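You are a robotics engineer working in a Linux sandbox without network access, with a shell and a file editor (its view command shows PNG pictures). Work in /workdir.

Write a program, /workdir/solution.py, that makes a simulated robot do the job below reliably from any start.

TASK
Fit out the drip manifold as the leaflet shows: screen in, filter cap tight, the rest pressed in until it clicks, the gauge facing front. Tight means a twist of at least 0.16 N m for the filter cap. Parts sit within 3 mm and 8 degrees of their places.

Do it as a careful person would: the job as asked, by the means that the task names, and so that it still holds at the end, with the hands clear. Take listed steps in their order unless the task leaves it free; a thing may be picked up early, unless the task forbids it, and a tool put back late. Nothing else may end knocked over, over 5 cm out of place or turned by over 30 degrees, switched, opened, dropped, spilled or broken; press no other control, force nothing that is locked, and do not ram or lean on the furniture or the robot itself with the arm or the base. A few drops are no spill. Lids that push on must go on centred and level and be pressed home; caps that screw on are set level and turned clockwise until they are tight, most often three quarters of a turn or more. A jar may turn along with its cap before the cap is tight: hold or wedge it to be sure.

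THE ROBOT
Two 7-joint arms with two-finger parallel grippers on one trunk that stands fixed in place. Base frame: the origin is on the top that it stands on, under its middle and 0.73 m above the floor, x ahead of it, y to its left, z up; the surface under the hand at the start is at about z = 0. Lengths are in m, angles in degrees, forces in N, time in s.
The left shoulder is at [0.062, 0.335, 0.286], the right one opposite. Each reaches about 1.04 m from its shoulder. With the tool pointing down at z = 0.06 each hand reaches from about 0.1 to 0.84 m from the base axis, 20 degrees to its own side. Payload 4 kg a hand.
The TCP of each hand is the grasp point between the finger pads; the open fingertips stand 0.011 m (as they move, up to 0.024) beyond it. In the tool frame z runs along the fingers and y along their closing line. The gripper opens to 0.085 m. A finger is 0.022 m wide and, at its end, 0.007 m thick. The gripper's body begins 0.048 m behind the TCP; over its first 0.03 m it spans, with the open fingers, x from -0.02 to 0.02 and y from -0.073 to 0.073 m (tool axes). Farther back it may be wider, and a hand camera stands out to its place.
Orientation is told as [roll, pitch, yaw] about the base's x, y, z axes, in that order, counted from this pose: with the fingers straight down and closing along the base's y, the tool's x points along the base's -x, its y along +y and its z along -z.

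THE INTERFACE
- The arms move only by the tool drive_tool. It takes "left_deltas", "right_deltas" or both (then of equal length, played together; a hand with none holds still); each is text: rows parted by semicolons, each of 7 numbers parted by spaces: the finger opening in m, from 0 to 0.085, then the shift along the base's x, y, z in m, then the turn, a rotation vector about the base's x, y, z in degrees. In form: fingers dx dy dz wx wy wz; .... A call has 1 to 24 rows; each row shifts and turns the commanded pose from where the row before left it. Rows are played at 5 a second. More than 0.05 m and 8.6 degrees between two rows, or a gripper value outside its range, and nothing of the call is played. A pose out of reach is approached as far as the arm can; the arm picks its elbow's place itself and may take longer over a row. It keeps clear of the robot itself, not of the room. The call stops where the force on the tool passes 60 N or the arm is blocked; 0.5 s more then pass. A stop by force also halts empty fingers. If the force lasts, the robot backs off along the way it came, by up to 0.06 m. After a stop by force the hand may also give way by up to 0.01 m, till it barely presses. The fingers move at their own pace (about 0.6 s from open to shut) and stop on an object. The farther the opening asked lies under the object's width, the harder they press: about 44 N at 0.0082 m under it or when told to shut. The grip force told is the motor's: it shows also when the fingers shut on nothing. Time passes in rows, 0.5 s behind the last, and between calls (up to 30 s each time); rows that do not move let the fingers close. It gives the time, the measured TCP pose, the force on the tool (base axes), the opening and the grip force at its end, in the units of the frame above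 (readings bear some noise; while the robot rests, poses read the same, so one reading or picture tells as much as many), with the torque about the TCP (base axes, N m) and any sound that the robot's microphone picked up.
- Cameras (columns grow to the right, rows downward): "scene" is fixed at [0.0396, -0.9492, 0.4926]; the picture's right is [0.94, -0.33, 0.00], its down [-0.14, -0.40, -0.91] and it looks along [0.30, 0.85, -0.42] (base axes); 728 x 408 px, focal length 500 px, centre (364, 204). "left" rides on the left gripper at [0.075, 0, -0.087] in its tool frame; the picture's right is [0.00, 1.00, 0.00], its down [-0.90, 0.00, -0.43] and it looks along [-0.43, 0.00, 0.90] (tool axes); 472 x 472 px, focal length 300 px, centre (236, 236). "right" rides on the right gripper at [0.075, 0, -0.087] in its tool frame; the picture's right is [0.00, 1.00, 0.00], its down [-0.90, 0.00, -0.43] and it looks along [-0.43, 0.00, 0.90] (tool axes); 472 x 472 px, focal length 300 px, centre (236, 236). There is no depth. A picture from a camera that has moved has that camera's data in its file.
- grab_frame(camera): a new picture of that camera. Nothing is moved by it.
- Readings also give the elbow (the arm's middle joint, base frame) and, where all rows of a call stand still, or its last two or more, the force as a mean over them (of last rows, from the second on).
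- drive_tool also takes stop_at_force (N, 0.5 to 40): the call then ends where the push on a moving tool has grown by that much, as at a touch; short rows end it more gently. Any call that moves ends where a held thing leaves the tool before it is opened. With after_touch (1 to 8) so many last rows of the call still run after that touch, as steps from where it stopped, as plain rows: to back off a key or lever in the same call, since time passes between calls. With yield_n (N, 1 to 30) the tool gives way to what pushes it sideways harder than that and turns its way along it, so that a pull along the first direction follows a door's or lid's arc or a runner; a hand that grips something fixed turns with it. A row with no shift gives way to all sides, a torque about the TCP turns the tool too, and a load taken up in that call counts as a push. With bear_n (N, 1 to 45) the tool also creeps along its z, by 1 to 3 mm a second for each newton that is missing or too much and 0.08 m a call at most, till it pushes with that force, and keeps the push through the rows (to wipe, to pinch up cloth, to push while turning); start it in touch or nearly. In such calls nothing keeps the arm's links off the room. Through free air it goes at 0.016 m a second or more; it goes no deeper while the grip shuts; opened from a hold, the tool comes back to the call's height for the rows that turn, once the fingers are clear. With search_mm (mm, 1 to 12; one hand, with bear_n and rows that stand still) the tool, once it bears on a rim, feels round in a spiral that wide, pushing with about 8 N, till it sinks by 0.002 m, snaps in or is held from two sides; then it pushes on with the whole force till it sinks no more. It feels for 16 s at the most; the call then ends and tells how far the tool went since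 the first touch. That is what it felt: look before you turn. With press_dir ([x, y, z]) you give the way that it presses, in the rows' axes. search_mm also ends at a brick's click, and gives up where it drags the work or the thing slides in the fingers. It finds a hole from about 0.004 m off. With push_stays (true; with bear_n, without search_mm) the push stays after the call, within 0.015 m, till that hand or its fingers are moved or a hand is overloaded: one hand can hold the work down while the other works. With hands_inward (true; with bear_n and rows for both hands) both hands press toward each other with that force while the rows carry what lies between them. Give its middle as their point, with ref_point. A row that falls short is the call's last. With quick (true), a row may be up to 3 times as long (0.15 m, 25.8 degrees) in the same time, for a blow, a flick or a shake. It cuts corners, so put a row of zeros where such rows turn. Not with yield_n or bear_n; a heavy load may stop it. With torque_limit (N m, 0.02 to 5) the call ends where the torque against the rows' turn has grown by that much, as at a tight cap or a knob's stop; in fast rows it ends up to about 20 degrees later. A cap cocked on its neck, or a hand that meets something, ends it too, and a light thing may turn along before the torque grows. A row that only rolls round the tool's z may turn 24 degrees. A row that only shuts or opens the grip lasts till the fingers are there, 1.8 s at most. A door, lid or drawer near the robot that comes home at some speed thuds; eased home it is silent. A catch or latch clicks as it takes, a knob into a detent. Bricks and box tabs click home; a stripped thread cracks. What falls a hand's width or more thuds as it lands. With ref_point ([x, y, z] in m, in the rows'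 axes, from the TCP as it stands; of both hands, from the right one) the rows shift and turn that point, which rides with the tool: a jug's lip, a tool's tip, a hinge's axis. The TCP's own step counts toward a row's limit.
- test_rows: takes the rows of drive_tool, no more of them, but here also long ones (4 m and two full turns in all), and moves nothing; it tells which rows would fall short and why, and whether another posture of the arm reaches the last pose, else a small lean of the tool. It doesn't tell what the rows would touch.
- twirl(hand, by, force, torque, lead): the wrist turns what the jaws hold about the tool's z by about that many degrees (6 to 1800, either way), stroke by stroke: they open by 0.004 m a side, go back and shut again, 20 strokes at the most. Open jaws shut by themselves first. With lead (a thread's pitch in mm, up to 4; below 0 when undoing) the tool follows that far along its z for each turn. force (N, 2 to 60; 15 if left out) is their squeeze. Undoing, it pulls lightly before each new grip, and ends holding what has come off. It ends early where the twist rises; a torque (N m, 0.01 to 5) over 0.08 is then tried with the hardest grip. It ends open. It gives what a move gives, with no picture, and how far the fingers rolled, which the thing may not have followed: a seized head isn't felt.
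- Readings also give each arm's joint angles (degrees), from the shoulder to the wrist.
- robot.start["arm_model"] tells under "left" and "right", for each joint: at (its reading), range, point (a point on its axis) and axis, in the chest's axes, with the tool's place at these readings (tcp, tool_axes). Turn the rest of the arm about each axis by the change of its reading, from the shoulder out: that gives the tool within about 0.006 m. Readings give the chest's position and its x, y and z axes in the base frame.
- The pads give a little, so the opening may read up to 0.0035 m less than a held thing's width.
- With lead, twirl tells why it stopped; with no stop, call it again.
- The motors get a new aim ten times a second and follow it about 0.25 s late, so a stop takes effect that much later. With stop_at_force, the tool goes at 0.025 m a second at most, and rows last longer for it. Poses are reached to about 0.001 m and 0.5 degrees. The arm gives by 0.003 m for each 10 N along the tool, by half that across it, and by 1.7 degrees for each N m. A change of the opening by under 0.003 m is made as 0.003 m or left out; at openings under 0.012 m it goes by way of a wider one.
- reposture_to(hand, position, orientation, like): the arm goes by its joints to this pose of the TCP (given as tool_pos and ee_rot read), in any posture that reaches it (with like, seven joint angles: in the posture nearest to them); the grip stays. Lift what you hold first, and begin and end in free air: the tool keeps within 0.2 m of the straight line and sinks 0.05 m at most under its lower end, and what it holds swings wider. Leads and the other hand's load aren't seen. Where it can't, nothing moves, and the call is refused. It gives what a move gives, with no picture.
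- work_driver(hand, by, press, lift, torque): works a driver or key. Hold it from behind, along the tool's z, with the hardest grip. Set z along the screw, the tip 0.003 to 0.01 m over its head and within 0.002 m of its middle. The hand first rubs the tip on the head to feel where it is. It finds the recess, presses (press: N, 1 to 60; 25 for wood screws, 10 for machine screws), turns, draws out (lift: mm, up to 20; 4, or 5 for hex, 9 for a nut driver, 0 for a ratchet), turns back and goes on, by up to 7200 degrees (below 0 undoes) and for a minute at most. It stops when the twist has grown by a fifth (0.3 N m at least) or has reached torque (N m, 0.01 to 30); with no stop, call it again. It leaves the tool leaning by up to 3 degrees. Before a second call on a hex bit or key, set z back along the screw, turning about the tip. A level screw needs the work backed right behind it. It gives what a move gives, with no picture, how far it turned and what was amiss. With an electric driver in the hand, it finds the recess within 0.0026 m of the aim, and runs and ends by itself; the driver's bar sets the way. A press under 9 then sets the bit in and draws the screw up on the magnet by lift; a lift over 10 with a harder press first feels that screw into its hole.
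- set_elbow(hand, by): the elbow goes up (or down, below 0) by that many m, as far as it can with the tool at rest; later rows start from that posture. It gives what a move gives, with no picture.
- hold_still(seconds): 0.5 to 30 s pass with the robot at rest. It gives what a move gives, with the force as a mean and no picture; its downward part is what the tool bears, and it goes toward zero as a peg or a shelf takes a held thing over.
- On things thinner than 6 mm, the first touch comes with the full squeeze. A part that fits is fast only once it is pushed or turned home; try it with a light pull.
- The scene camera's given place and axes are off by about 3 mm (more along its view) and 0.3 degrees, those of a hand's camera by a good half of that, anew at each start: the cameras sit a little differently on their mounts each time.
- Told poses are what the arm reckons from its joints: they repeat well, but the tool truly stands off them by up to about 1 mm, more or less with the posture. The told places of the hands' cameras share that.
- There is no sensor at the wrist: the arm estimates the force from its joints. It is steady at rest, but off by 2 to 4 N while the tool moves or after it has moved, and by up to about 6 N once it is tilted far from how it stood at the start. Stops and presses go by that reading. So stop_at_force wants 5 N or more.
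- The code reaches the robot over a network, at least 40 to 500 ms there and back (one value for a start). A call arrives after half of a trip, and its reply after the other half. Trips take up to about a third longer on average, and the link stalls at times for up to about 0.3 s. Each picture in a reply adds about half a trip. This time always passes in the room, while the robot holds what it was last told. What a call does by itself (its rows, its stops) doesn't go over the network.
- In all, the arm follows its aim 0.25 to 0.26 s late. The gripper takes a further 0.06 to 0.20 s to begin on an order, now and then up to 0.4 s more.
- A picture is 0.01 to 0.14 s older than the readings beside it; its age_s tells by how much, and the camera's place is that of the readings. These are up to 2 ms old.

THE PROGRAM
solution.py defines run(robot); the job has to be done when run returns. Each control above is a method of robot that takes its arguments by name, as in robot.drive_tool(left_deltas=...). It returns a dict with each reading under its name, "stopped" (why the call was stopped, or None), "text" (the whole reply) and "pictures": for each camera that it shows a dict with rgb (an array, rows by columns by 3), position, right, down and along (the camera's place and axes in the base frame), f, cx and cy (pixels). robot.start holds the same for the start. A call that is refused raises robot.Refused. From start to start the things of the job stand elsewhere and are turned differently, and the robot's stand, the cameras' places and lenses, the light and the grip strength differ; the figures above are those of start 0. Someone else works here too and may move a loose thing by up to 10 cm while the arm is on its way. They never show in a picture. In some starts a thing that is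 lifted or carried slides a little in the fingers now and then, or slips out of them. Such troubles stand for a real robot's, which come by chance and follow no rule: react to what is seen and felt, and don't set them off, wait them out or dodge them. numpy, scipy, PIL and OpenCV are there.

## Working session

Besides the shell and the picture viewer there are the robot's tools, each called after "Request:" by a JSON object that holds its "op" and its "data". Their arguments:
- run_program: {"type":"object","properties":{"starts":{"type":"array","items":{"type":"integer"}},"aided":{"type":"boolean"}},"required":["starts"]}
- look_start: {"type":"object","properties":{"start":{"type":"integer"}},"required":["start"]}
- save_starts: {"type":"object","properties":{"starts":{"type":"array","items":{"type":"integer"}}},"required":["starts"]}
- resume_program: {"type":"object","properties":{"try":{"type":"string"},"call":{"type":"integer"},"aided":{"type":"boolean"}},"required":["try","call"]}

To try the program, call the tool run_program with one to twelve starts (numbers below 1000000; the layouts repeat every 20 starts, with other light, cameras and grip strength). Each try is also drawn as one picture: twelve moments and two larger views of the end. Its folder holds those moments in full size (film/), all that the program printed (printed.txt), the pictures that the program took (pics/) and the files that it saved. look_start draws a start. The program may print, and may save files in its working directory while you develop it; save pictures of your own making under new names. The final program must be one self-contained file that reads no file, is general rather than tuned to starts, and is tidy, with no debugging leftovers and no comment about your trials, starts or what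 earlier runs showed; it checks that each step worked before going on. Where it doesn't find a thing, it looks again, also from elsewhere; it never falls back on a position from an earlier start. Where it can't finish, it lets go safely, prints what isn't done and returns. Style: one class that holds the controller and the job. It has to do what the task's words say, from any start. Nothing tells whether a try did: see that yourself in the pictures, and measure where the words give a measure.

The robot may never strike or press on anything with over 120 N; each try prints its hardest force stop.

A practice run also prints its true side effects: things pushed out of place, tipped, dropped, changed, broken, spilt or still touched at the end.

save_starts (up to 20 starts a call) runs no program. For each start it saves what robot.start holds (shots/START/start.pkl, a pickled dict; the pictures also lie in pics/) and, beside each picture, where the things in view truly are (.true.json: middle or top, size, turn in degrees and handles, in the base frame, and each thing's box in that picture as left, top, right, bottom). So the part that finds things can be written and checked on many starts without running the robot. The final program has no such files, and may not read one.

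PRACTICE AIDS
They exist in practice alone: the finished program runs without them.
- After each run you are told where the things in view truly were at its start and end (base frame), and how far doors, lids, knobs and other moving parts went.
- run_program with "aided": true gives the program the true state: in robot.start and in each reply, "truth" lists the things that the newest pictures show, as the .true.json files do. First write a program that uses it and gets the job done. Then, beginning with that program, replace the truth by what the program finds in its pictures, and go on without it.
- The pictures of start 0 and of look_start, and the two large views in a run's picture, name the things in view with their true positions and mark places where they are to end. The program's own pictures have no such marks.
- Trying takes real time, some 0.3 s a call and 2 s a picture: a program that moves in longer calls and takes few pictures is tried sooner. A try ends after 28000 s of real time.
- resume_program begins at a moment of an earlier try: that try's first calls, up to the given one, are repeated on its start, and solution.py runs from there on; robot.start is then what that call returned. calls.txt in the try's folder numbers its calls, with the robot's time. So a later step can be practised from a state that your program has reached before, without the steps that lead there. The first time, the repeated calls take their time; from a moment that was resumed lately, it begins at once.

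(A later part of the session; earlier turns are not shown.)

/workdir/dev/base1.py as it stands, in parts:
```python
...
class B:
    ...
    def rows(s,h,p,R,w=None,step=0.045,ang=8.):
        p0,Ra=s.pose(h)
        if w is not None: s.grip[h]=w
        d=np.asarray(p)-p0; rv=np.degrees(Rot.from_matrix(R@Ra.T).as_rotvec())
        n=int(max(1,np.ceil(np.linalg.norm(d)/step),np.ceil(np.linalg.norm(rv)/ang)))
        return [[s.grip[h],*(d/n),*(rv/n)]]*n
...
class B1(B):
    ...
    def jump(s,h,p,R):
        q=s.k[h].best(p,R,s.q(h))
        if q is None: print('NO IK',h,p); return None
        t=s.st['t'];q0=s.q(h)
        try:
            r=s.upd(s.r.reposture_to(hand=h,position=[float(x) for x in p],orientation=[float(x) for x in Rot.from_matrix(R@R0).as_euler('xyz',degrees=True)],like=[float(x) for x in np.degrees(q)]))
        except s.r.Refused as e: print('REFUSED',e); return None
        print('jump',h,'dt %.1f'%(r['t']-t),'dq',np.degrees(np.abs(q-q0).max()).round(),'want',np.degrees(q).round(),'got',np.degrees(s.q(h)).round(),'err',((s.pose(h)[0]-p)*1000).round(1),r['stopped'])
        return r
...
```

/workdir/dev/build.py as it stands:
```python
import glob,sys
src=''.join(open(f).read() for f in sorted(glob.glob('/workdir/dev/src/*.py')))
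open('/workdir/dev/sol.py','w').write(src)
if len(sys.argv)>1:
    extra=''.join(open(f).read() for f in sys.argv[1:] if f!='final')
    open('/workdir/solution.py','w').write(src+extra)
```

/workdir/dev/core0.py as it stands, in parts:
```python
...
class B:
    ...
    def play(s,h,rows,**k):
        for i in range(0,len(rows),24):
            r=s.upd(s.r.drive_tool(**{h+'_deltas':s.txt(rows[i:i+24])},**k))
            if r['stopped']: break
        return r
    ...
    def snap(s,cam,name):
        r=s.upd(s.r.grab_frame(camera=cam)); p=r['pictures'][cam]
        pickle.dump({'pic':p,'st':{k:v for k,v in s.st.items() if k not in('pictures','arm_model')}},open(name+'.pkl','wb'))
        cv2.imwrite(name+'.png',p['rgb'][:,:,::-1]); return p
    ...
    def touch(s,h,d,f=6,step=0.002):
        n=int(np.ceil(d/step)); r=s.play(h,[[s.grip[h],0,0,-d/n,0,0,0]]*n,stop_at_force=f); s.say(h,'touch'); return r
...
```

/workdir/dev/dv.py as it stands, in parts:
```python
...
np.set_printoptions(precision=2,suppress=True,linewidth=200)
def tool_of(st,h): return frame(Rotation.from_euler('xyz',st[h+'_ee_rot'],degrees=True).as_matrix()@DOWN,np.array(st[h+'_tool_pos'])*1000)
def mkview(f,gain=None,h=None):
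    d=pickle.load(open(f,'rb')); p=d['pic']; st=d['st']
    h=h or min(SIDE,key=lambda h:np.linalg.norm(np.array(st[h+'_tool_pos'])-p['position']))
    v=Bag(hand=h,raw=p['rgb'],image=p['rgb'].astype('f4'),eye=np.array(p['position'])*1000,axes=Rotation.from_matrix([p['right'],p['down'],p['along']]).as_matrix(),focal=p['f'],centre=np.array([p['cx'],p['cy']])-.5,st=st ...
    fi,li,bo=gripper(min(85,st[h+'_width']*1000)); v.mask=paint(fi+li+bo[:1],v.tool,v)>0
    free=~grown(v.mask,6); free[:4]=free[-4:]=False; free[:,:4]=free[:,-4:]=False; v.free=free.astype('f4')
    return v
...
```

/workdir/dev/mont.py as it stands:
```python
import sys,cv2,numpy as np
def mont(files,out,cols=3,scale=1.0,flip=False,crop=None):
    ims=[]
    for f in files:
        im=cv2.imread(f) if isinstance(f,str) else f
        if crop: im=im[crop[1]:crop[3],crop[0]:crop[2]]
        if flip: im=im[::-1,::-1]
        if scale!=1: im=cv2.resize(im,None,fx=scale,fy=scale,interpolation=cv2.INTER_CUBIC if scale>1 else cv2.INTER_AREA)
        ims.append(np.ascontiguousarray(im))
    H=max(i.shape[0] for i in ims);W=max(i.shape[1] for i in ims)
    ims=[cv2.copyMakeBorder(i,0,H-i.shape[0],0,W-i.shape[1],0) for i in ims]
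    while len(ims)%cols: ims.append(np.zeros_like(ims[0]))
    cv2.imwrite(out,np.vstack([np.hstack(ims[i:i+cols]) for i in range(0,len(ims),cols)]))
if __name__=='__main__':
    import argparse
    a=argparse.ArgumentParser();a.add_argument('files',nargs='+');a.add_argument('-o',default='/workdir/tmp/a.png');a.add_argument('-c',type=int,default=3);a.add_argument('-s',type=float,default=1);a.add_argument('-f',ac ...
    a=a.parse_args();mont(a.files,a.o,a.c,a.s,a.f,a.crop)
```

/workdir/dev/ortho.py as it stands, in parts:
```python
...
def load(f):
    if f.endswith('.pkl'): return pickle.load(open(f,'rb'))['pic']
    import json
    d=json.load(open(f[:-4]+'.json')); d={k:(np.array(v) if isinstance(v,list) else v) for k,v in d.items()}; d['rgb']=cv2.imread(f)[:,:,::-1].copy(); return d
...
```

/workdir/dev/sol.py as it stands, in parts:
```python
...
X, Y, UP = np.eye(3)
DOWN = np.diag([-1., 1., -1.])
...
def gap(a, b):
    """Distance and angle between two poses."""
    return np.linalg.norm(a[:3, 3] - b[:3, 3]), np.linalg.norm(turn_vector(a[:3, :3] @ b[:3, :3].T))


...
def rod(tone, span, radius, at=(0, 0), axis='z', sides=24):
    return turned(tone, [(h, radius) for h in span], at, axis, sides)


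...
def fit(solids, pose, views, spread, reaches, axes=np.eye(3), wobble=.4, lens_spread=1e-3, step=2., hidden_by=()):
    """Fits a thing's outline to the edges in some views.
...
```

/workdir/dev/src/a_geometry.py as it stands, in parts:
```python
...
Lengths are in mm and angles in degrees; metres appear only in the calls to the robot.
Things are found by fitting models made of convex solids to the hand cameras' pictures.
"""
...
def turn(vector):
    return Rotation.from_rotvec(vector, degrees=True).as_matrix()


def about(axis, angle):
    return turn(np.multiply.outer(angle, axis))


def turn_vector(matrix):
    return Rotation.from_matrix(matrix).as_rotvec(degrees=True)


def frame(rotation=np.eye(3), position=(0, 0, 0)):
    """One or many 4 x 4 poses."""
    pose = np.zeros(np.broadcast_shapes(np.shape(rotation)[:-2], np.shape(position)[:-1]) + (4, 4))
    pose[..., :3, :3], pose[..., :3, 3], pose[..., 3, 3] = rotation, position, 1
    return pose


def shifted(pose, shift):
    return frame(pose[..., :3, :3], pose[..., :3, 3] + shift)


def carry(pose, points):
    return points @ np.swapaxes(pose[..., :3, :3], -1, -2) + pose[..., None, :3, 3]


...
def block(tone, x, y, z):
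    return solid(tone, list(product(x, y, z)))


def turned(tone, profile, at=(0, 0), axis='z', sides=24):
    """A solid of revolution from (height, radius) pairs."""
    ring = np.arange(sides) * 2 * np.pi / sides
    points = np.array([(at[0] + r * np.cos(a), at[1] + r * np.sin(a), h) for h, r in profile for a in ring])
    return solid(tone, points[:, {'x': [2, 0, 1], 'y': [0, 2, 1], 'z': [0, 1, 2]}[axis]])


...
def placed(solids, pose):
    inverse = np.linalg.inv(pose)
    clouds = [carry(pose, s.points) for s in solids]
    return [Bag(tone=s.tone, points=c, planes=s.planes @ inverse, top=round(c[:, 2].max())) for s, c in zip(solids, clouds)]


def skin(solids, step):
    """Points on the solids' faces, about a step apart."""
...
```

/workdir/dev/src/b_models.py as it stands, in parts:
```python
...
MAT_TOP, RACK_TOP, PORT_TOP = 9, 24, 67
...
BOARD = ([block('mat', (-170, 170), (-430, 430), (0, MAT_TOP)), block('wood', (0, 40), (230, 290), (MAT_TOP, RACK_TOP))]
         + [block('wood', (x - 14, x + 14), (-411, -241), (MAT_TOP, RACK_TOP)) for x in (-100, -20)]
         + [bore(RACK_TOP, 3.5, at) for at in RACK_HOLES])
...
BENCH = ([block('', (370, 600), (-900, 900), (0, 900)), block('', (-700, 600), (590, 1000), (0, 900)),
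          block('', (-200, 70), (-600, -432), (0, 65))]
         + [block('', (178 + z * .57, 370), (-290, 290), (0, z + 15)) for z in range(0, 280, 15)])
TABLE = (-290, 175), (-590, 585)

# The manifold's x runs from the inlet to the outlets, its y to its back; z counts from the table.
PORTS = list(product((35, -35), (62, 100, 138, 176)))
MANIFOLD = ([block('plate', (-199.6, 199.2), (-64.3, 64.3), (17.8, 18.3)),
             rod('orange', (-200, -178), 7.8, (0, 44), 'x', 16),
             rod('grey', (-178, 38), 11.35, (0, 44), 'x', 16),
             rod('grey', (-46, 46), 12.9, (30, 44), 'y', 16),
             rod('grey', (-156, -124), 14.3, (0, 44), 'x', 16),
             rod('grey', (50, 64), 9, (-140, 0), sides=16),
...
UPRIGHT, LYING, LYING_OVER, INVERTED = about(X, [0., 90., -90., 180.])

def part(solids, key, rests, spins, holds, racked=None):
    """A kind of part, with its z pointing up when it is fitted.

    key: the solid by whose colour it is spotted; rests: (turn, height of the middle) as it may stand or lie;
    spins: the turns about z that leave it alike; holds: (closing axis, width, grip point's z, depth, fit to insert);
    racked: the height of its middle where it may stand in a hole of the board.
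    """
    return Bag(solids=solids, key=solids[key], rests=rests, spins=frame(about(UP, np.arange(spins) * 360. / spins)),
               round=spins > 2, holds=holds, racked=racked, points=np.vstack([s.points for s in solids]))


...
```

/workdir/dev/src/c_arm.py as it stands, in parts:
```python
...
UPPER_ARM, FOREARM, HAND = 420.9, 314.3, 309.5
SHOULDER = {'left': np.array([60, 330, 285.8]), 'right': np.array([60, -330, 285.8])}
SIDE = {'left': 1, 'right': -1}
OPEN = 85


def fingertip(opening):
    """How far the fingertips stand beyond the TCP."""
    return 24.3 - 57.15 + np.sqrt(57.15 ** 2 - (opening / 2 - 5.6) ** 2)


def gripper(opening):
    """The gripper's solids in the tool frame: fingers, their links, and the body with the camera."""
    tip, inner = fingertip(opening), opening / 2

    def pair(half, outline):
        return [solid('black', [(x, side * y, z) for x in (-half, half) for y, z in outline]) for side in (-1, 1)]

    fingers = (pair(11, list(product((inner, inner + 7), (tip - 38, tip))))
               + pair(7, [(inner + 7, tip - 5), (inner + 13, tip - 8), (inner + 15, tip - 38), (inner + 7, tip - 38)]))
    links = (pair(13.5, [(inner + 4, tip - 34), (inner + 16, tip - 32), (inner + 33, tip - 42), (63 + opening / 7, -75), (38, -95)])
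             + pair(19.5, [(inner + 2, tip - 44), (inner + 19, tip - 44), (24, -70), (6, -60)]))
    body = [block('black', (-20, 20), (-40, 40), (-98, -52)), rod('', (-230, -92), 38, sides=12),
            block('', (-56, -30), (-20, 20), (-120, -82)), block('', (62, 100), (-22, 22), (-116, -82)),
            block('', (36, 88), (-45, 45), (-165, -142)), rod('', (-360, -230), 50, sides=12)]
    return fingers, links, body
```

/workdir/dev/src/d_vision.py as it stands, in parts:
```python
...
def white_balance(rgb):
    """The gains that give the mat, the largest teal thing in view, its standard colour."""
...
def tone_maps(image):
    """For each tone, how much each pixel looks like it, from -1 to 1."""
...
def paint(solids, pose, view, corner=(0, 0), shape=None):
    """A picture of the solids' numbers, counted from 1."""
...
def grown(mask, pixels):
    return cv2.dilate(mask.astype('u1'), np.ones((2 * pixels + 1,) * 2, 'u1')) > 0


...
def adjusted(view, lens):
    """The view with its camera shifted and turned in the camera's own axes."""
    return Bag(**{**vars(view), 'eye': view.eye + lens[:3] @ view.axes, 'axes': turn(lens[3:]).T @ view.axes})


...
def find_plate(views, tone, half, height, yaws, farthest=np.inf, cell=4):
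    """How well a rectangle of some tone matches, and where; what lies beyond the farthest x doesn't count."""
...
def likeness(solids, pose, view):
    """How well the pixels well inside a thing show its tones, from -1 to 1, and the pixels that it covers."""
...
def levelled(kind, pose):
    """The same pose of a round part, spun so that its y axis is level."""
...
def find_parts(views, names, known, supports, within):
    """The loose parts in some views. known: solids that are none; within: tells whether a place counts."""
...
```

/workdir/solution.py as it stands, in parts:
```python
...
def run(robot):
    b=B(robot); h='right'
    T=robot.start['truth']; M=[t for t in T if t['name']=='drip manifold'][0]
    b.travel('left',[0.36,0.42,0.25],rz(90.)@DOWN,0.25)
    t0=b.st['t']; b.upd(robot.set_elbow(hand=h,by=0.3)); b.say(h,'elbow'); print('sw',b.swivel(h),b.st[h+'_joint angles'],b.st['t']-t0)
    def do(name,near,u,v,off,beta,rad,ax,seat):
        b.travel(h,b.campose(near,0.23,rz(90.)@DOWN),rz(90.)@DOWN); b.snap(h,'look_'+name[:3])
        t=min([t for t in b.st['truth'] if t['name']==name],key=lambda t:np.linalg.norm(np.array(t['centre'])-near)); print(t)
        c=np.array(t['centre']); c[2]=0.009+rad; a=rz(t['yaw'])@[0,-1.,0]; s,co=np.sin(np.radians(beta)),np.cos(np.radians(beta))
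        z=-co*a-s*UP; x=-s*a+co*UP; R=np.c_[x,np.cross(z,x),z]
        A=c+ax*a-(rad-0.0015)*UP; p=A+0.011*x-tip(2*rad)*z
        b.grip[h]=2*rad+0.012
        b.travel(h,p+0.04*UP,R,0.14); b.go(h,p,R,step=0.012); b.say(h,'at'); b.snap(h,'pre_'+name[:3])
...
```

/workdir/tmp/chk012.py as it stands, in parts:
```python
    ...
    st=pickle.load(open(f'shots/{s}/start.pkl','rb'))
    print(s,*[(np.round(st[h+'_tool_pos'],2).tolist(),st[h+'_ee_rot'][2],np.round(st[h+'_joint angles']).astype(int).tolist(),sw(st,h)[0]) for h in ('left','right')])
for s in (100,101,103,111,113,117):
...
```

```bash
cd /workdir; python3 - <<'EOF'
p='dev/src/c_arm.py'; s=open(p).read()
s=s.replace('''OPEN = 85
''','''OPEN = 85
LENS, GAZE = np.array([75, 0, -87]), np.array([-.431, 0, .902])
TRUNK = [block('', (-100, 90), (-60, 60), (0, 900))] + [rod('', (0, 900), 50, at[:2]) for at in SHOULDER.values()]

# Azimuth toward the arm's own side, shoulder, elbow and the wrist's three joints: limits, and the easy range.
LIMITS = np.array([[-110, 8, 25, -135, -110, -152], [125, 100, 140, 135, 110, 152]])
EASY = np.array([[-80, 14, 50, -90, 12, -125], [100, 85, 130, 90, 98, 125]])


def postures(hand, poses):
    """The joint angles for tool poses with the elbow up, for both ways that the wrist may bend."""
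    wrist = poses[..., :3, 3] - HAND * poses[..., :3, 2] - SHOULDER[hand]
    reach = np.linalg.norm(wrist, axis=-1)
    elbow = np.arccos(np.clip((reach ** 2 - UPPER_ARM ** 2 - FOREARM ** 2) / (2 * UPPER_ARM * FOREARM), -1, 1))
    shoulder = np.arccos(wrist[..., 2] / reach) - np.arctan2(FOREARM * np.sin(elbow), UPPER_ARM + FOREARM * np.cos(elbow))
    azimuth = np.arctan2(wrist[..., 1], wrist[..., 0])
    m = about(Y, -np.degrees(shoulder + elbow)) @ about(UP, -np.degrees(azimuth)) @ poses[..., :3, :3] @ about(UP, 180)
    return np.degrees([np.stack([azimuth * SIDE[hand], shoulder, elbow, np.arctan2(way * m[..., 1, 2], way * m[..., 0, 2]),
                                 way * np.arccos(np.clip(m[..., 2, 2], -1, 1)),
                                 np.arctan2(way * m[..., 2, 1], -way * m[..., 2, 0])], -1) for way in (1, -1)])


def arm_at(hand, joints):
    """The elbow's place and the tool's pose for joint angles."""
    azimuth, shoulder, elbow, roll, bend, spin = joints.T
    upper = about(UP, azimuth * SIDE[hand]) @ about(Y, shoulder)
    fore = upper @ about(Y, elbow)
    tool = fore @ about(UP, roll) @ about(Y, bend) @ about(UP, spin + 180)
    joint = SHOULDER[hand] + UPPER_ARM * upper[..., 2]
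    return joint, frame(tool, joint + FOREARM * fore[..., 2] + HAND * tool[..., 2])


def strain(joints):
    """0 for an easy posture, about 1 more for each joint at its limit, infinite beyond."""
    excess = np.maximum(((joints[..., None, :] - EASY) / (LIMITS - EASY)).max(-2), 0)
    singular = (abs(joints[..., 4]) < 12) & (abs(joints[..., 3]) > 25)
    return np.where((excess.max(-1) > 1) | singular, np.inf, excess.sum(-1) + .3 * (joints[..., 4] < 0))
''')
open(p,'w').write(s)
p='dev/src/b_models.py'; s=open(p).read()
a=s.index("def part(")
s=s[:a]+'''def part(solids, key, rests, spins, holds, seat, racked=None):
    """A kind of part, with its z pointing up when it is fitted.

    key: the solid by whose colour it is spotted; rests: (turn, height of the middle) as it may stand or lie;
    spins: how many turns about z leave it alike; holds: (closing axis, z of the grip point, how far the fingertips
    reach past it, use); seat: the height of its middle when fitted, and where it first meets the manifold;
    racked: the height of its middle where it may stand in a hole of the board.
    """
    return Bag(solids=solids, key=solids[key], rests=rests, spins=frame(about(UP, np.arange(spins) * 360. / spins)),
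               round=spins > 2, holds=holds, seat=seat[0], entry=seat[1], racked=racked,
               points=np.vstack([s.points for s in solids]))


def skew_holds(z, depth):
    """Holds for getting a small lying part out of a tight spot."""
    return [(about(X, angle) @ Y, z, depth, 'shift' if angle == 90 else 'free') for angle in range(-75, 91, 15) if angle]


def dripper(colour):
    return part([turned('black', [(-17, 1.8), (-15, 2.8), (-7, 2.8)], sides=12), rod('black', (-7, -2), 9.4),
                 turned(colour, [(-2, 9.5), (7.5, 9.5), (9.5, 7.7)]), turned(colour, [(9.5, 2.5), (17, 1.9)], sides=12)],
                2, [(LYING, 9.5)], 24, [(Y, 3, 7.5, 'fit')] + skew_holds(0, 6.5), (74, 84), 30)


KINDS = {
    'screen': part([rod('red', (-31, -23), 15), rod('mesh', (-23, 23), 14.5),
                    turned('red', [(23, 15.1), (29.5, 15.1), (31, 13.6)])],
                   2, [(UPRIGHT, 31), (LYING, 15)], 24, [(Y, 26, 7, 'fit'), (Y, 10, 11, 'shift')], (60, 107.3)),
    'cap': part([rod('black', (-16, 15), 26.1)],
                0, [(UPRIGHT, 16), (LYING, 26)], 24, [(Y, 2, 7, 'screw'), (Y, 0, 11, 'shift')], (83, 91)),
    'handle': part([block('red', (-8.4, 8.4), (-7.2, 7.2), (-9.8, 2)), block('red', (-8.4, 8.4), (-6.1, 6.1), (2, 8)),
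                    block('red', (-25.8, 25.8), (-1.5, 1.5), (-6.6, 9.9))],
                   0, [(UPRIGHT, 10), (LYING, 7.5)], 2,
                   [(Y, -1, 6, 'fit'), (X, 6, 6, 'shift'), (UP, 0, 5.5, 'shift')], (74, 84)),
    'gauge': part([rod('black', (-8.8, 8.8), 20.9, (0, 10.9), 'y'), rod('white', (-8.9, -8.8), 18.7, (0, 10.9), 'y'),
                   rod('yellow', (-15, -9), 4.3, sides=12), rod('yellow', (-21, -15), 6.8, sides=12),
                   turned('yellow', [(-32, 2.7), (-30, 3.6), (-21, 3.6)], sides=12)],
                  0, [(LYING, 9), (LYING_OVER, 9)], 1,
                  [(Y, 14, 10, 'fit'), (X, 11, 7.3, 'fit'), (UP, 0, 6, 'shift')]
                  + [(about(Y, angle) @ X, 11, 7, 'free') for angle in (-50, -25, 25, 50)], (88, 100), 45),
    'blue': dripper('blue'), 'green': dripper('green'), 'yellow': dripper('yellow'),
    'stopper': part([turned('black', [(-12.5, 1.8), (-10.5, 2.8), (-2.5, 2.8)], sides=12),
                     turned('black', [(-2.5, 8), (10.5, 8), (12.5, 6.7)])],
                    1, [(LYING, 8), (INVERTED, 12.5)], 24,
                    [(Y, 7.5, 6.3, 'fit'), (Y, 4, 6.3, 'shift')] + skew_holds(3, 5.8), (69.5, 79.5), 26),
}

# The leaflet's steps: each part and its place on the manifold. The gauge's dial looks along its -y, to the front.
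STEPS = ([('screen', (-78, 0)), ('cap', (-78, 0)), ('handle', (-140, 0)), ('gauge', (-12, 0))]
         + [(name, (x, y)) for name, (y, x) in zip(('yellow', 'blue', 'green', 'stopper', 'blue', 'green', 'stopper', 'yellow'), PORTS)])
'''
open(p,'w').write(s)
EOF
cat > dev/src/e_plan.py <<'EOF'


# ---------------------------------------------------------------- planning

MAP_CORNER, MAP_SIZE = np.array([-400, -1000]), (1300, 2000)

# For fingers, links and body: the least gap sideways, an ample one, and the least gap below.
GAPS = (1, 4, .8), (5, 9, 3), (9, 22, 7)
PICK_PLAY, RELEASE_PLAY = 10, 7


def relief(solids):
    """Maps of the heights above which each portion of the gripper is clear of some solids, just and amply."""
    heights = np.zeros(MAP_SIZE, 'f4')
    for s in sorted(solids, key=lambda s: s.points[:, 2].max()):
        hull = cv2.convexHull(((s.points[:, :2] - MAP_CORNER)[:, ::-1] * 8).round().astype('i4'))
        cv2.fillConvexPoly(heights, hull, float(s.points[:, 2].max()), shift=3)

    def widened(by):
        return cv2.dilate(heights, cv2.getStructuringElement(cv2.MORPH_ELLIPSE if by < 6 else cv2.MORPH_RECT, (2 * by + 1,) * 2))

    return [(widened(least) + below, widened(ample) + below) for least, ample, below in GAPS]


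def headroom(heights, points, poses):
    """How far some points that ride with each pose stay above a height map."""
    spots = carry(poses.astype('f4'), points.astype('f4'))
    cells = np.clip((spots[..., :2] - MAP_CORNER + .5).astype('i4'), 0, np.subtract(MAP_SIZE, 1))
    return (spots[..., 2] - heights[cells[..., 0], cells[..., 1]]).min(-1)


@lru_cache(maxsize=None)
def gripper_skin(width, play=0):
    """Points on the fingers, links and body of a gripper that shuts to a width from some more."""
    (pads, _, _), (fingers, links, body) = gripper(width), gripper(min(width + play, OPEN))
    return skin(pads[:2] + fingers, 3), skin(links, 7), skin(body, 15)


def crowding(maps, clouds, poses):
    """0 for tool poses that are amply clear, more for tight ones, infinite for those that touch."""
    cost = np.zeros(len(poses))
    for (least, ample), cloud in zip(maps, clouds):
        for chunk in np.array_split(np.flatnonzero(cost < np.inf), len(poses) // 300 + 1):
            cost[chunk] += np.where(headroom(least, cloud, poses[chunk]) < 0, np.inf, .8 * (headroom(ample, cloud, poses[chunk]) < 0))
    return cost


@lru_cache(maxsize=None)
def grasps(name):
    """The tool's poses in a part's frame by which it may be held, with their widths, uses and costs.

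    The hand leans so that a part picked up lying can be put down upright. The pads sit off centre where they lean,
    so that their lower corner stays above the ground.
    """
    kind, found = KINDS[name], []
    leans = [(angle, 5.5 * np.sin(np.radians(2 * angle))) for angle in (0, 15, 30, 38, 45, 52)] + [(0, 6), (15, 6.5)]
    leans += [(-angle, -offset) for angle, offset in leans[1:]]
    for axis, z, reach, use in kind.holds:
        along = kind.points @ axis
        point = z * UP + axis * ((along.max() + along.min()) / 2 - z * axis[2])
        across = [way for way in np.vstack([np.eye(3), -np.eye(3)]) if abs(way @ axis) < .01 and (way[0] >= 0 or not kind.round)]
        for down, (angle, offset), side in product(across, leans, (1, -1)):
            forward, sine = about(axis, angle) @ down, np.sin(np.radians(angle))
            depth = (reach - 11 * abs(sine) + offset * sine) / (forward @ down)
            if depth > 2.9:
                tcp = point + offset * np.cross(axis, forward) + (depth - fingertip(np.ptp(along))) * forward
                pose = frame(np.c_[np.cross(side * axis, forward), side * axis, forward], tcp)
                fits = use == 'fit' or use == 'screw' and angle == offset == 0
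                skew = 1 + abs(axis[2] * np.hypot(*axis[:2])) * 4 if use == 'free' else 0
                found.append((pose, round(np.ptp(along)), fits, use == 'free', skew + abs(offset) / 20 + .3 * (use == 'shift')))
    return Bag(**dict(zip(('poses', 'widths', 'fits', 'skew', 'costs'), map(np.array, zip(*found)))))


def alike(kind, pose):
    """The poses that can't be told from this one and may serve for a grasp."""
    return pose[None] if kind.round and abs(pose[2, 2]) < .9 else pose @ kind.spins


def seat_pose(name, place):
    return frame(position=(*place, KINDS[name].seat))


def with_ends(path):
    """Raises a height profile so that it climbs once and comes down once."""
    path = cv2.dilate(path[None], np.ones((1, 9), 'u1'))[0]
    return np.minimum(np.maximum.accumulate(path), np.maximum.accumulate(path[::-1])[::-1])


def line(start, end, count=40):
    share = np.linspace(0, 1, count)[:, None]
    return frame(turn(share * turn_vector(end[:3, :3] @ start[:3, :3].T)) @ start[:3, :3],
                 start[:3, 3] + share * (end[:3, 3] - start[:3, 3]))


def rows_along(path, step):
    """The shifts and turns that follow a path of poses in rows of at most a step's length."""
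    def steps(poses):
        return np.diff(poses[:, :3, 3], axis=0), turn_vector(poses[1:, :3, :3] @ np.swapaxes(poses[:-1, :3, :3], 1, 2))

    shifts, turns = steps(path)
    progress = np.r_[0, np.cumsum(np.maximum(np.linalg.norm(shifts, axis=1) / step, np.linalg.norm(turns, axis=1) / 8) + 1e-9)]
    at = np.interp(np.linspace(0, progress[-1], int(progress[-1]) + 2), progress, np.arange(len(path)))
    index = at.astype(int).clip(0, len(path) - 2)
    share = (at - index)[:, None]
    shifts, turns = steps(frame(turn(turns[index] * share) @ path[index, :3, :3], path[index, :3, 3] + shifts[index] * share))
    return np.c_[shifts / 1000, turns]
EOF
cat > dev/src/f_job.py <<'EOF'


# ---------------------------------------------------------------- the controller and the job

class ManifoldFitter:
    """A step that goes wrong raises RuntimeError; the hand then puts down what it holds and the step is tried anew."""

    def __init__(self, robot):
        self.robot, self.state = robot, dict(robot.start)
        self.opening = {hand: min(self.width(hand), OPEN) for hand in SIDE}
        self.gains, self.lens = {}, {hand: np.zeros(6) for hand in SIDE}
        self.board = self.manifold = self.hand = self.held = None
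        self.loose, self.fitted, self.failed = [], [], []

    # ---- readings and plain moves

    def call(self, control, **arguments):
        reply = getattr(self.robot, control)(**arguments)
        self.state.update(reply)
        return reply

    def tool(self, hand=None):
        hand = hand or self.hand
        rotation = Rotation.from_euler('xyz', self.state[hand + '_ee_rot'], degrees=True).as_matrix() @ DOWN
        return frame(rotation, np.multiply(self.state[hand + '_tool_pos'], 1000))

    def width(self, hand=None):
        return self.state[(hand or self.hand) + '_width'] * 1000

    def posture(self, pose=None):
        """The joint angles at a pose near the present one, with the wrist bent as it is now."""
        both = postures(self.hand, self.tool() if pose is None else pose)
        wrist = np.multiply(self.state[self.hand + '_joint angles'][4:], (SIDE[self.hand], 1, SIDE[self.hand]))
        both[:, 3:] = wrist + (both[:, 3:] - wrist + 180) % 360 - 180
        return both[np.argmin(abs(both[:, 3:] - wrist) @ (1, 3, 1))]

    def play(self, rows, **options):
        """Plays rows of shifts and turns. Gives the text of the replies and whether the hand was stopped."""
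        text = ''
        for first in range(0, len(rows), 24):
            deltas = '; '.join(' '.join(f'{x:.5f}' for x in (self.opening[self.hand] / 1000, *row)) for row in rows[first:first + 24])
            reply = self.call('drive_tool', **{self.hand + '_deltas': deltas}, **options)
            text += reply['text']
            if reply['stopped']:
                break
        if self.held and self.width() < self.held.width - 7:
            name, self.held = self.held.name, None
            raise RuntimeError(f'the {name} slipped out of the fingers')
        return Bag(stopped=reply['stopped'], clicked=any(sound in text for sound in ('heard: snap', 'heard: click')))

    def move(self, target, step=30, **options):
        return self.play(rows_along(line(self.tool(), target), step), **options)

    def lift(self, height, step=30):
        self.move(shifted(self.tool(), height * UP), step)

    def lower(self, target, force=7):
        """Moves gently to a pose, or as far as a touch."""
        return self.move(target, 2.5, stop_at_force=force)

    def fingers(self, opening):
        self.opening[self.hand] = float(np.clip(opening, 0, OPEN))
        self.play(np.zeros((1, 6)))

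    # ---- the room, and ways through it

    def fixtures(self):
        return placed(MANIFOLD + [s for name, place in self.fitted for s in placed(KINDS[name].solids, seat_pose(name, place))], self.manifold)

    def supports(self):
        return placed(BOARD[:4], self.board) + placed(MANIFOLD[:1], self.manifold)

    def obstacles(self, without=None):
        if self.manifold is None:
            return TRUNK + UNEXPLORED
        things = [s for thing in self.loose if thing is not without for s in placed(KINDS[thing.name].solids, thing.pose)]
        return TRUNK + placed(BOARD + BENCH, self.board) + self.fixtures() + things

    def parking(self, hand):
        """Where a hand waits while the other works."""
        if hand == 'right':
            return frame(about(UP, -80) @ DOWN, (140, -720, 220))
        return frame(DOWN, (420, 370 if self.board is None else self.board[1, 3] + 440, 250))

    def effort(self, hand, poses):
        """How hard it is for a hand to reach some tool poses and keep off the other arm."""
        other = next(name for name in SIDE if name != hand)
        parked = self.parking(other)
        elbow, wrist = arm_at(other, postures(other, parked)[0])[0], parked[:3, 3] - HAND * parked[:3, 2]
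        theirs = np.vstack([np.linspace(a, b, 4) for a, b in ((elbow, SHOULDER[other]), (elbow, wrist), (wrist, parked[:3, 3]))])
        mine = carry(poses, np.outer((-100, -200, -HAND), UP))
        near = np.linalg.norm(mine[:, :, None] - theirs, axis=-1).min((1, 2)) < 200
        return np.where(near, np.inf, strain(postures(hand, poses)).min(0))

    def route(self, knots, target, heights):
        """A path through some postures to a pose, raised clear of everything, or None."""
        joints = np.vstack([np.linspace(a, b, int(abs(b - a).max()) + 2) for a, b in zip(knots, knots[1:])])
        path = arm_at(self.hand, joints)[1]
        points = np.vstack([cloud[::4] for cloud in gripper_skin(5 * round(self.width() / 5))])
        if self.held:
            points = np.vstack([points, carry(np.linalg.inv(self.held.grasp), KINDS[self.held.name].points)])
        rise = with_ends(path[:, 2, 3] + np.maximum(15 - headroom(heights, points, path), 0)) - path[:, 2, 3]
        path = shifted(path, np.outer(rise, UP))
        arm = postures(self.hand, path)[0]
        if rise.max() < 300 and arm[:, 1].min() > min(4, knots[0][1] - 1) and arm[:, 2].min() > 15:
            return np.vstack([line(self.tool(), path[0]), path, line(path[-1], target)])

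    def travel(self, target):
        """Goes to a pose over whatever is in the way, and comes straight down to it."""
        heights, here = relief(self.obstacles())[-1][1], self.posture()
        both = postures(self.hand, target)
        there = both[np.argmin(np.minimum(strain(both), 9) + abs(both - here).max(1) / 300)]
        between = np.r_[(here[0] + there[0]) / 2, 25, 115, 0, 40, (here[5] + there[5]) / 2]
        for knots in ([here, there], [here, between, there]):
            path = self.route(knots, target, heights)
            if path is not None:
                break
        else:
            raise RuntimeError('there is no clear way')
        stopped = self.play(rows_along(path, 45)).stopped
        if not stopped and np.greater(gap(self.tool(), target), (1.5, 1)).any() and np.less(gap(self.tool(), target), (25, 15)).all():
            stopped = self.move(target).stopped
        if stopped or np.greater(gap(self.tool(), target), (3, 2)).any():
            raise RuntimeError(f'the {self.hand} arm fell short: {stopped}')

    def straighten(self):
        """Brings the elbow back over the arm, where the planning expects it."""
        hand, joints = self.hand, self.posture()
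        if self.state[hand + '_joint angles'][1] < 0:
            place = SHOULDER[hand] * (0, 1, 0) + (450, 0, 300)
            azimuth, shoulder, elbow, roll, bend, spin = postures(hand, frame(DOWN, place))[0].clip(-140, 140)
            try:
                self.call('reposture_to', hand=hand, position=list(place / 1000), orientation=[0, 0, 0],
                          like=[-azimuth, shoulder, 0, elbow, SIDE[hand] * roll, bend, SIDE[hand] * spin])
            except self.robot.Refused:
                self.call('set_elbow', hand=hand, by=.3)
        elif np.linalg.norm(arm_at(hand, joints)[0] - np.multiply(self.state[hand + '_elbow'], 1000)) > 60:
            self.call('set_elbow', hand=hand, by=.3)

    def use(self, hand):
        """Makes a hand the working one, with the other out of its way."""
        if hand != self.hand:
            self.hand = next(name for name in SIDE if name != hand)
            self.straighten()
            parked = self.parking(self.hand)
            self.travel(self.easiest(frame(about(UP, np.arange(0, 360, 30.)) @ DOWN, parked[:3, 3])))
            self.hand = hand
        self.straighten()

    def easiest(self, poses, costs=0):
        """Of some tool poses, the one that is easy on the arm and quickly reached."""
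        joints = postures(self.hand, poses)
        costs = costs + (strain(joints) + abs(joints - self.posture()).max(-1) / 120).min(0)
        if costs.min() == np.inf:
            raise RuntimeError('a place is out of reach')
        return poses[costs.argmin()]

    # ---- looking

    def picture(self):
        hand = self.hand
        shot = self.call('grab_frame', camera=hand)['pictures'][hand]
        if self.gains.get(hand) is None:
            self.gains[hand] = white_balance(shot['rgb'])
        image = shot['rgb'].astype('f4') * (1 if self.gains[hand] is None else self.gains[hand])
        view = adjusted(Bag(hand=hand, image=image, tones=tone_maps(image), eye=np.multiply(shot['position'], 1000),
                            axes=Rotation.from_matrix([shot['right'], shot['down'], shot['along']]).as_matrix(),
                            focal=shot['f'], centre=np.array([shot['cx'], shot['cy']]) - .5), self.lens[hand])
        fingers, links, body = gripper(min(self.width(), OPEN))
        own = grown(paint(fingers + links + body[:1], self.tool(), view), 4 if self.held else 6)
        view.free = np.pad(~own[4:-4, 4:-4], 4).astype('f4')
        return view

    def look(self, point, distance, offsets=(0,), yaws=range(0, 360, 15)):
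        """Pictures of a point from about a distance, with the camera shifted sideways by each offset."""
        yaw, lean, extra = np.array(list(product(yaws, (-30, -15, 0, 12, 25, 40), (0, 40, 90))), float).T
        rotations = about(UP, yaw) @ about(Y, lean) @ DOWN
        poses = frame(rotations, point - np.einsum('nij,nj->ni', rotations, LENS + np.outer(distance + extra, GAZE)))
        maps, costs = relief(self.obstacles()), abs(lean - 12) / 30 + extra / 50
        for offset in offsets:
            aside = poses @ frame(position=offset * Y)
            costs += self.effort(self.hand, aside) + 4 * crowding(maps, gripper_skin(OPEN), shifted(aside, -10 * UP))
        pose, views = self.easiest(poses, costs), []
        self.opening[self.hand] = OPEN
        for spot in sorted((pose @ frame(position=offset * Y) for offset in offsets), key=lambda spot: gap(spot, self.tool())[0]):
            self.travel(spot)
            views.append(self.picture())
        return views

    def find_manifold(self, views):
        _, guess = find_plate(views, 'metal', (200, 65), 15, np.arange(-90, 90, 4.), self.board[0, 3] + 175)
        tries = [fit(MANIFOLD, guess @ frame(about(UP, yaw)), views, (10, 10, 1, .5, 1, 4), (10, 7, 5, 3), lens_spread=1, step=4)
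                 for yaw in (0, 180)]
        pose, support, _ = max(tries, key=lambda one: np.nansum(one[1]))
        if not (support > .55).any():
            raise RuntimeError('the manifold is not seen')
        self.manifold = pose

    def calibrate(self, views):
        """Finds how the working hand's camera sits on its mount, from views of the manifold."""
        along = self.manifold[:3, 0]
        yaw = np.degrees(np.arctan2(along[1], along[0]))
        for x, yaws in ((100, (yaw + 90, yaw - 90)), (-70, (yaw, yaw + 180))):
            views = views + self.look(self.manifold[:3, 3] + x * along + 50 * UP, 240, yaws=np.add.outer(yaws, (-30, 0, 30)).ravel())
        self.manifold, _, lens = fit(MANIFOLD, self.manifold, views, (5, 5, 1, .3, 1, 2), (7, 5, 3, 2, 2),
                                     self.manifold[:3, :3], lens_spread=1, step=3)
        self.lens[self.hand] += lens[self.hand]
        return [adjusted(view, lens[self.hand]) for view in views]

    def explore(self):
        """Finds the board and the manifold, and the parts round them."""
        self.use('right')
        views = []
        for x, y in ((350, -400), (350, -170), (350, 50), (280, -280), (420, -60)):
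            views += self.look(np.array([x, y, MAT_TOP]), 365, yaws=(90, -90))
            if len(views) < 3:
                continue
            _, guess = find_plate(views, 'mat', (170, 430), MAT_TOP, [0.])
            self.board, support, _ = fit(BOARD, guess, views, (8, 8, .1, .02, .02, 1), (8, 5, 3, 2), lens_spread=1, step=4)
            if np.nanmean(support) > .4:
                break
        else:
            raise RuntimeError('the board is not seen')
        self.find_manifold(views)
        self.note(self.calibrate(views)[:-2])
        self.use('left')
        views = [self.look(self.board[:3, 3] + (-30, y, MAT_TOP), 340, yaws=(90, -90))[0] for y in (350, 180)]
        self.note(self.calibrate(views)[:-2])

    def note(self, views, middle=None):
        """Brings the list of loose parts up to date from some views: all over the table, or round a point."""
        def within(point):
            x, y = point[:2] - self.board[:2, 3]
            on_table = TABLE[0][0] < x < TABLE[0][1] and TABLE[1][0] < y < TABLE[1][1]
            return on_table and (middle is None or np.linalg.norm(point[:2] - middle[:2]) < 170)

        def gone(thing):
            kind = KINDS[thing.name]
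            replaced = any(np.linalg.norm(thing.pose[:3, 3] - new.pose[:3, 3]) < 15 for new in found)
            tones = [likeness([kind.key], thing.pose, view)[0] for view in views]
            return replaced or np.isfinite(tones).any() and np.nanmax(tones) < 0

        wanted = [name for name in KINDS if [step[0] for step in STEPS].count(name) > [step[0] for step in self.fitted].count(name)]
        found = find_parts(views, wanted, self.fixtures()[1:], self.supports(), within)
        self.loose = [thing for thing in self.loose if not gone(thing)] + found
        return found

    def locate(self, name, place):
        """A loose part of a kind, just seen from close by, and the views of it."""
        side = 1 if name in ('screen', 'cap', 'handle', 'gauge') else -1
        spots = [(-30, 330 * side), (-30, 130 * side), (-30, 0), (-150, 220 * side), (70, 420 * side), (-150, 450 * side),
                 (70, 200 * side), (-150, 0), (-30, -200 * side), (-30, -400 * side)]
        for _ in range(len(spots) + 4):
            things = [thing for thing in self.loose if thing.name == name]
            if things:
                thing, plan = min(((thing, self.plan(thing, place, quick=True)) for thing in things), key=lambda pair: pair[1].cost)
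                self.use(plan.hand)
                views = self.look(thing.pose[:3, 3], 215, (-55, 55))
                self.loose = [other for other in self.loose if other is not thing]
                found = [new for new in self.note(views, thing.pose[:3, 3]) if new.name == name and gap(new.pose, thing.pose)[0] < 70]
                if found:
                    return min(found, key=lambda new: gap(new.pose, thing.pose)[0]), views
            elif spots:
                point = self.board[:3, 3] + (*spots.pop(0), MAT_TOP)
                self.use('left' if point[1] > self.board[1, 3] + 50 else 'right')
                self.note(self.look(point, 290))
        raise RuntimeError(f'no loose {name} is seen')

    def sight_manifold(self, view):
        """The manifold's pose as it appears from where the hand is now."""
        model = placed(self.fixtures(), np.linalg.inv(self.manifold))
        pose, support, _ = fit(model, self.manifold, [view], (3, 3, .4, .1, .1, .6), (9, 6, 3, 2, 2), wobble=0, step=3)
        if not support[0] > .5:
            raise RuntimeError('the manifold is not where it was')
        return pose

    # ---- choosing grasps

    def grasp_costs(self, name, placements, chosen, maps, play):
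        """For each hand, placement and grasp: the cost of the best tool pose, and that pose."""
        kind, all_grasps = KINDS[name], grasps(name)
        variants = [alike(kind, placement) for placement in placements]
        owner = np.repeat(np.arange(len(placements)), [len(some) for some in variants])
        poses = np.vstack(variants)[:, None] @ all_grasps.poses
        variant, grasp = np.nonzero(chosen & (poses[..., 2, 2] < -.56) & (abs(poses[..., 2, 1]) < .38))
        poses = poses[variant, grasp]
        costs, best = np.full((2, len(placements), len(chosen)), np.inf), np.zeros((2, len(placements), len(chosen), 4, 4))
        if len(poses):
            efforts = np.array([self.effort(hand, poses) + self.effort(hand, shifted(poses, 60 * UP)) for hand in SIDE]) / 2
            efforts += 1.5 * (1 + poses[:, 2, 2]) + 6 * abs(poses[:, 2, 1])
            for width in np.unique(all_grasps.widths[grasp]):
                some = (all_grasps.widths[grasp] == width) & (efforts.min(0) < np.inf)
                efforts[:, some] += crowding(maps, gripper_skin(width, play), poses[some])
            for failed in self.failed:
                efforts += 3 * (np.linalg.norm((poses - failed)[:, :3] * (30, 30, 30, 1), axis=(1, 2)) < 12)
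            for h, effort in enumerate(efforts):
                order = np.argsort(-effort)
                costs[h, owner[variant[order]], grasp[order]] = effort[order]
                best[h, owner[variant[order]], grasp[order]] = poses[order]
        return costs, best

    def free_placements(self, thing, maps):
        """Ways to put a part down on clear patches of the mat near it."""
        kind = KINDS[thing.name]
        taken = cv2.distanceTransform((abs(maps[0][0] - MAT_TOP - GAPS[0][2]) < .5).astype('u1'), cv2.DIST_L2, 5)
        spots = self.board[:2, 3] + list(product(range(-140, 141, 20), range(-400, 401, 20)))
        room = taken[tuple((spots - MAP_CORNER).astype(int).T)] - np.linalg.norm(kind.points, axis=1).max()
        from_shoulder = np.min([np.linalg.norm(spots - at[:2], axis=1) for at in SHOULDER.values()], axis=0)
        merit = np.minimum(room, 55) + np.minimum(from_shoulder, 330) / 5 - np.linalg.norm(spots - thing.pose[:2, 3], axis=1) / 10
        chosen = []
        for i in np.argsort(-merit):
            if room[i] > 15 and len(chosen) < 4 and all(np.linalg.norm(spots[i] - spots[j]) > 70 for j in chosen):
                chosen.append(i)
        ways = [(merit[chosen[0]] - merit[i], frame(about(UP, yaw) @ rest, (*spots[i], MAT_TOP + height)))
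                for i in chosen for rest, height in kind.rests if rest[2, 2] > -.9
                for yaw in ([0.] if kind.round and rest[2, 2] > .9 else np.arange(0, 360, 30.))]
        return np.array([cost for cost, _ in ways]) / 40, [levelled(kind, pose) for _, pose in ways]

    def plan(self, thing, place, quick=False):
        """The hand and grasp to take a part with, and the tool's pose at its seat or at a spot for a new grasp."""
        name, options = thing.name, grasps(thing.name)
        maps, seat = relief(self.obstacles(thing)), self.manifold @ seat_pose(name, place)
        around = [s for s in self.obstacles(thing) if np.linalg.norm(s.points.mean(0)[:2] - seat[:2, 3]) > 3]
        pick, pick_poses = self.grasp_costs(name, [thing.pose], options.costs < np.inf, maps, PICK_PLAY)
        pick = pick[:, 0] + options.costs + [[.7 * (hand != self.hand)] for hand in SIDE]
        final, final_poses = self.grasp_costs(name, [seat], options.fits, relief(around), RELEASE_PLAY)
        total = pick + final[:, 0]
        h, g = np.unravel_index(total.argmin(), total.shape)
        cost, target, seats = total[h, g], final_poses[h, 0, g], True
        if quick and cost > 4:
            h, g = np.unravel_index(pick.argmin(), pick.shape)
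            cost = 4 + min(pick[h, g], 9)
        elif cost > 4:
            drawback, placements = self.free_placements(thing, maps)
            takes = pick.min(0) < min(pick.min() + 3, np.inf)
            again = np.isfinite(final).any((0, 1))
            there, there_poses = self.grasp_costs(name, placements, takes | again, maps, PICK_PLAY)
            onward = np.minimum((there + final + options.costs + [[[.7 * (hand != list(SIDE)[pick.min(1).argmin()])]] for hand in SIDE]).min((0, 2)), 20)
            tipped = np.array([abs(placement[2, :3] @ thing.pose[2, :3]) < .7 for placement in placements])
            total = pick[:, None] + there + (drawback + onward + 1)[:, None] + np.where(tipped[:, None] & options.skew, np.inf, 0)
            if total.min() < cost:
                h, p, g = np.unravel_index(total.argmin(), total.shape)
                cost, target, seats = total[h, p, g], there_poses[h, p, g], False
        if not quick and cost == np.inf:
            raise RuntimeError(f'the {name} cannot be grasped where it is')
        return Bag(hand=list(SIDE)[h], cost=cost, pick=pick_poses[h, 0, g], target=target, seats=seats,
                   grasp=options.poses[g], width=options.widths[g], skew=options.skew[g])
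EOF
python3 - <<'EOF'
p='/workdir/dev/src/b_models.py'; s=open(p).read()
s=s.replace('''TABLE = (-290, 175), (-590, 585)
''','''TABLE = (-290, 175), (-590, 585)

# What the hands keep out of until the board has been seen, in the base frame.
UNEXPLORED = [block('', (100, 700), (-700, 700), (0, 110)), block('', (620, 900), (-900, 900), (0, 900)),
              block('', (-400, 900), (520, 1000), (0, 900))]
''')
open(p,'w').write(s)
EOF
python3 dev/build.py; cat > tmp/t12.py <<'EOF'
import sys; sys.path.insert(0,'/workdir/dev')
from dv import *
import json
NM={'filter screen':'screen','filter cap':'cap','valve handle':'handle','pressure gauge':'gauge','blue dripper':'blue','green dripper':'green','yellow dripper':'yellow','black stopper':'stopper'}
rng=np.random.default_rng(int(sys.argv[1])); OUT=pickle.load(open('/workdir/tmp/parts.pkl','rb'))
def lean(p): return round(np.degrees(np.arccos(-p[2,2])))
for i in map(int,sys.argv[2:]):
    th={}
    for c in ['scene','left','right']:
        for t in json.load(open(f'/workdir/shots/{i}/pics/000_{c}.true.json'))['things']: th[(t['name'],tuple(t.get('centre',())))]=t
    T={t['name']:t for t in th.values()}; s=pickle.load(open(f'/workdir/shots/{i}/start.pkl','rb'))
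    F=ManifoldFitter(Bag(start=s)); F.hand='left'
    F.board=frame(position=np.array(T['manifold work board']['centre'])*(1000,1000,0)); F.manifold=frame(about(UP,T['drip manifold']['yaw']),np.array(T['drip manifold']['centre'])*1000-(0,0,43))
    for t in th.values():
        if t['name'] in NM:
            n=NM[t['name']]; k=KINDS[n]; yaw=t['yaw'] if not k.round else rng.uniform(0,360); c=np.array(t['centre'])*1000
            p=frame(about(UP,yaw)@about(X,float(t['tilt'])),c)
            if 100+i in OUT and k.round: p=min((r[3] for r in OUT[100+i] if r[0]==n),key=lambda p:np.linalg.norm(p[:3,3]-c)).copy(); p[:3,3]=c; p[:3,:3]=p[:3,:3] if t['tilt']>30 else np.eye(3)
            if t['tilt']==90: h=[h for r,h in k.rests if abs(r[2,2])<.1][0]; p[2,3]=h+(9 if c[2]>13 else 0)
            F.loose.append(Bag(name=n,pose=levelled(k,p)))
    o=[]; t0=time.time()
    for name,place in STEPS:
        th=[t for t in F.loose if t.name==name]
        if th:
            thing=min(th,key=lambda t:F.plan(t,place,True).cost); txt=name[:3]+':'
            for k in range(4):
                try: P=F.plan(thing,place)
                except RuntimeError as e: txt+='NONE'+str(thing.pose[:3,3].round()); break
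                F.hand=P.hand; txt+=f"{P.hand[0]}w{P.width}{'s' if P.skew else ''},{lean(P.pick)}>{lean(P.target)}({P.cost:.1f}) "
                if P.seats: break
                thing.pose=levelled(KINDS[name],P.target@np.linalg.inv(P.grasp))
            o.append(txt); F.loose=[t for t in F.loose if t is not thing]
        F.fitted.append((name,place))
    print(i,'%.0fs'%(time.time()-t0),*o)
EOF
python3 tmp/t12.py 0 0 1 12
```

```text
/workdir/tmp/t12.py:6: RuntimeWarning: invalid value encountered in arccos
  def lean(p): return round(np.degrees(np.arccos(-p[2,2])))
Traceback (most recent call last):
  File "/workdir/tmp/t12.py", line 29, in <module>
    F.hand=P.hand; txt+=f"{P.hand[0]}w{P.width}{'s' if P.skew else ''},{lean(P.pick)}>{lean(P.target)}({P.cost:.1f}) "
                                                                        ~~~~^^^^^^^^
  File "/workdir/tmp/t12.py", line 6, in lean
    def lean(p): return round(np.degrees(np.arccos(-p[2,2])))
                        ~~~~~^^^^^^^^^^^^^^^^^^^^^^^^^^^^^^^^
ValueError: cannot convert float NaN to integer
```

```bash
cd /workdir
sed -i 's/np.arccos(-p\[2,2\])/np.arccos(min(1,-p[2,2]))/' tmp/t12.py; python3 tmp/t12.py 0 0 1 12
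```

```text
0 16s scr:lw30,0>0(-0.0)  cap:lw52,15>15(1.6) lw52,0>0(-0.0)  han:rw20,15>15(23.2) lw52,38>52(4.4) lw14,0>0(0.0)  gau:lw64,0>0(4.0) rw42,52>38(2.7)  yel:rw19,38>52(2.6)  blu:rw24s,15>15(6.0) rw19,38>52(1.9)  gre:rw19,38>52(2.0)  sto:rw16,37>52(2.4)  blu:NONE[ 239. -474.   18.] gre:lw31s,15>15(8.5) lw19,52>38(2.0)  sto:lw16,15>15(3.2) lw16,45>45(2.0)  yel:rw19,15>15(4.2) rw19,38>52(2.3) 
1 10s scr:lw30,0>0(-0.0)  cap:lw52,15>15(1.8) lw52,0>0(-0.0)  han:lw52,30>30(22.0) lw20,15>15(21.5) lw20,15>15(21.5) lw20,15>15(21.5)  gau:lw18,0>0(0.0)  yel:lw19,30>30(0.6)  blu:rw19,15>15(3.8) rw19,38>52(1.9)  gre:rw19,37>52(2.7)  sto:rw16,15>15(0.4)  blu:NONE[ 195. -463.   10.] gre:lw19,0>0(4.2) rw19,45>45(2.5)  sto:rw16,38>52(2.1)  yel:rw34,1>0(3.6) rw19,38>52(2.1) 
12 11s scr:lw30,0>0(-0.0)  han:lw52,38>38(22.2) lw20,0>0(21.3) lw52,0>0(21.3) lw52,0>0(21.3)  gau:lw64,0>0(4.2) lw42,38>52(2.9)  yel:lw19,2>0(3.3) lw19,38>52(1.2)  blu:lw19,37>52(1.1)  gre:lw34,1>0(3.0) lw19,45>45(1.5)  sto:rw16,2>0(2.9) lw16,45>45(1.9)  blu:NONE[ 178. -329.   10.] gre:lw24s,2>0(5.4) lw19,45>45(1.2)  sto:lw20s,0>0(5.5) lw16,45>45(1.2)  yel:lw22s,43>45(6.3) lw19,45>45(1.3) 
```

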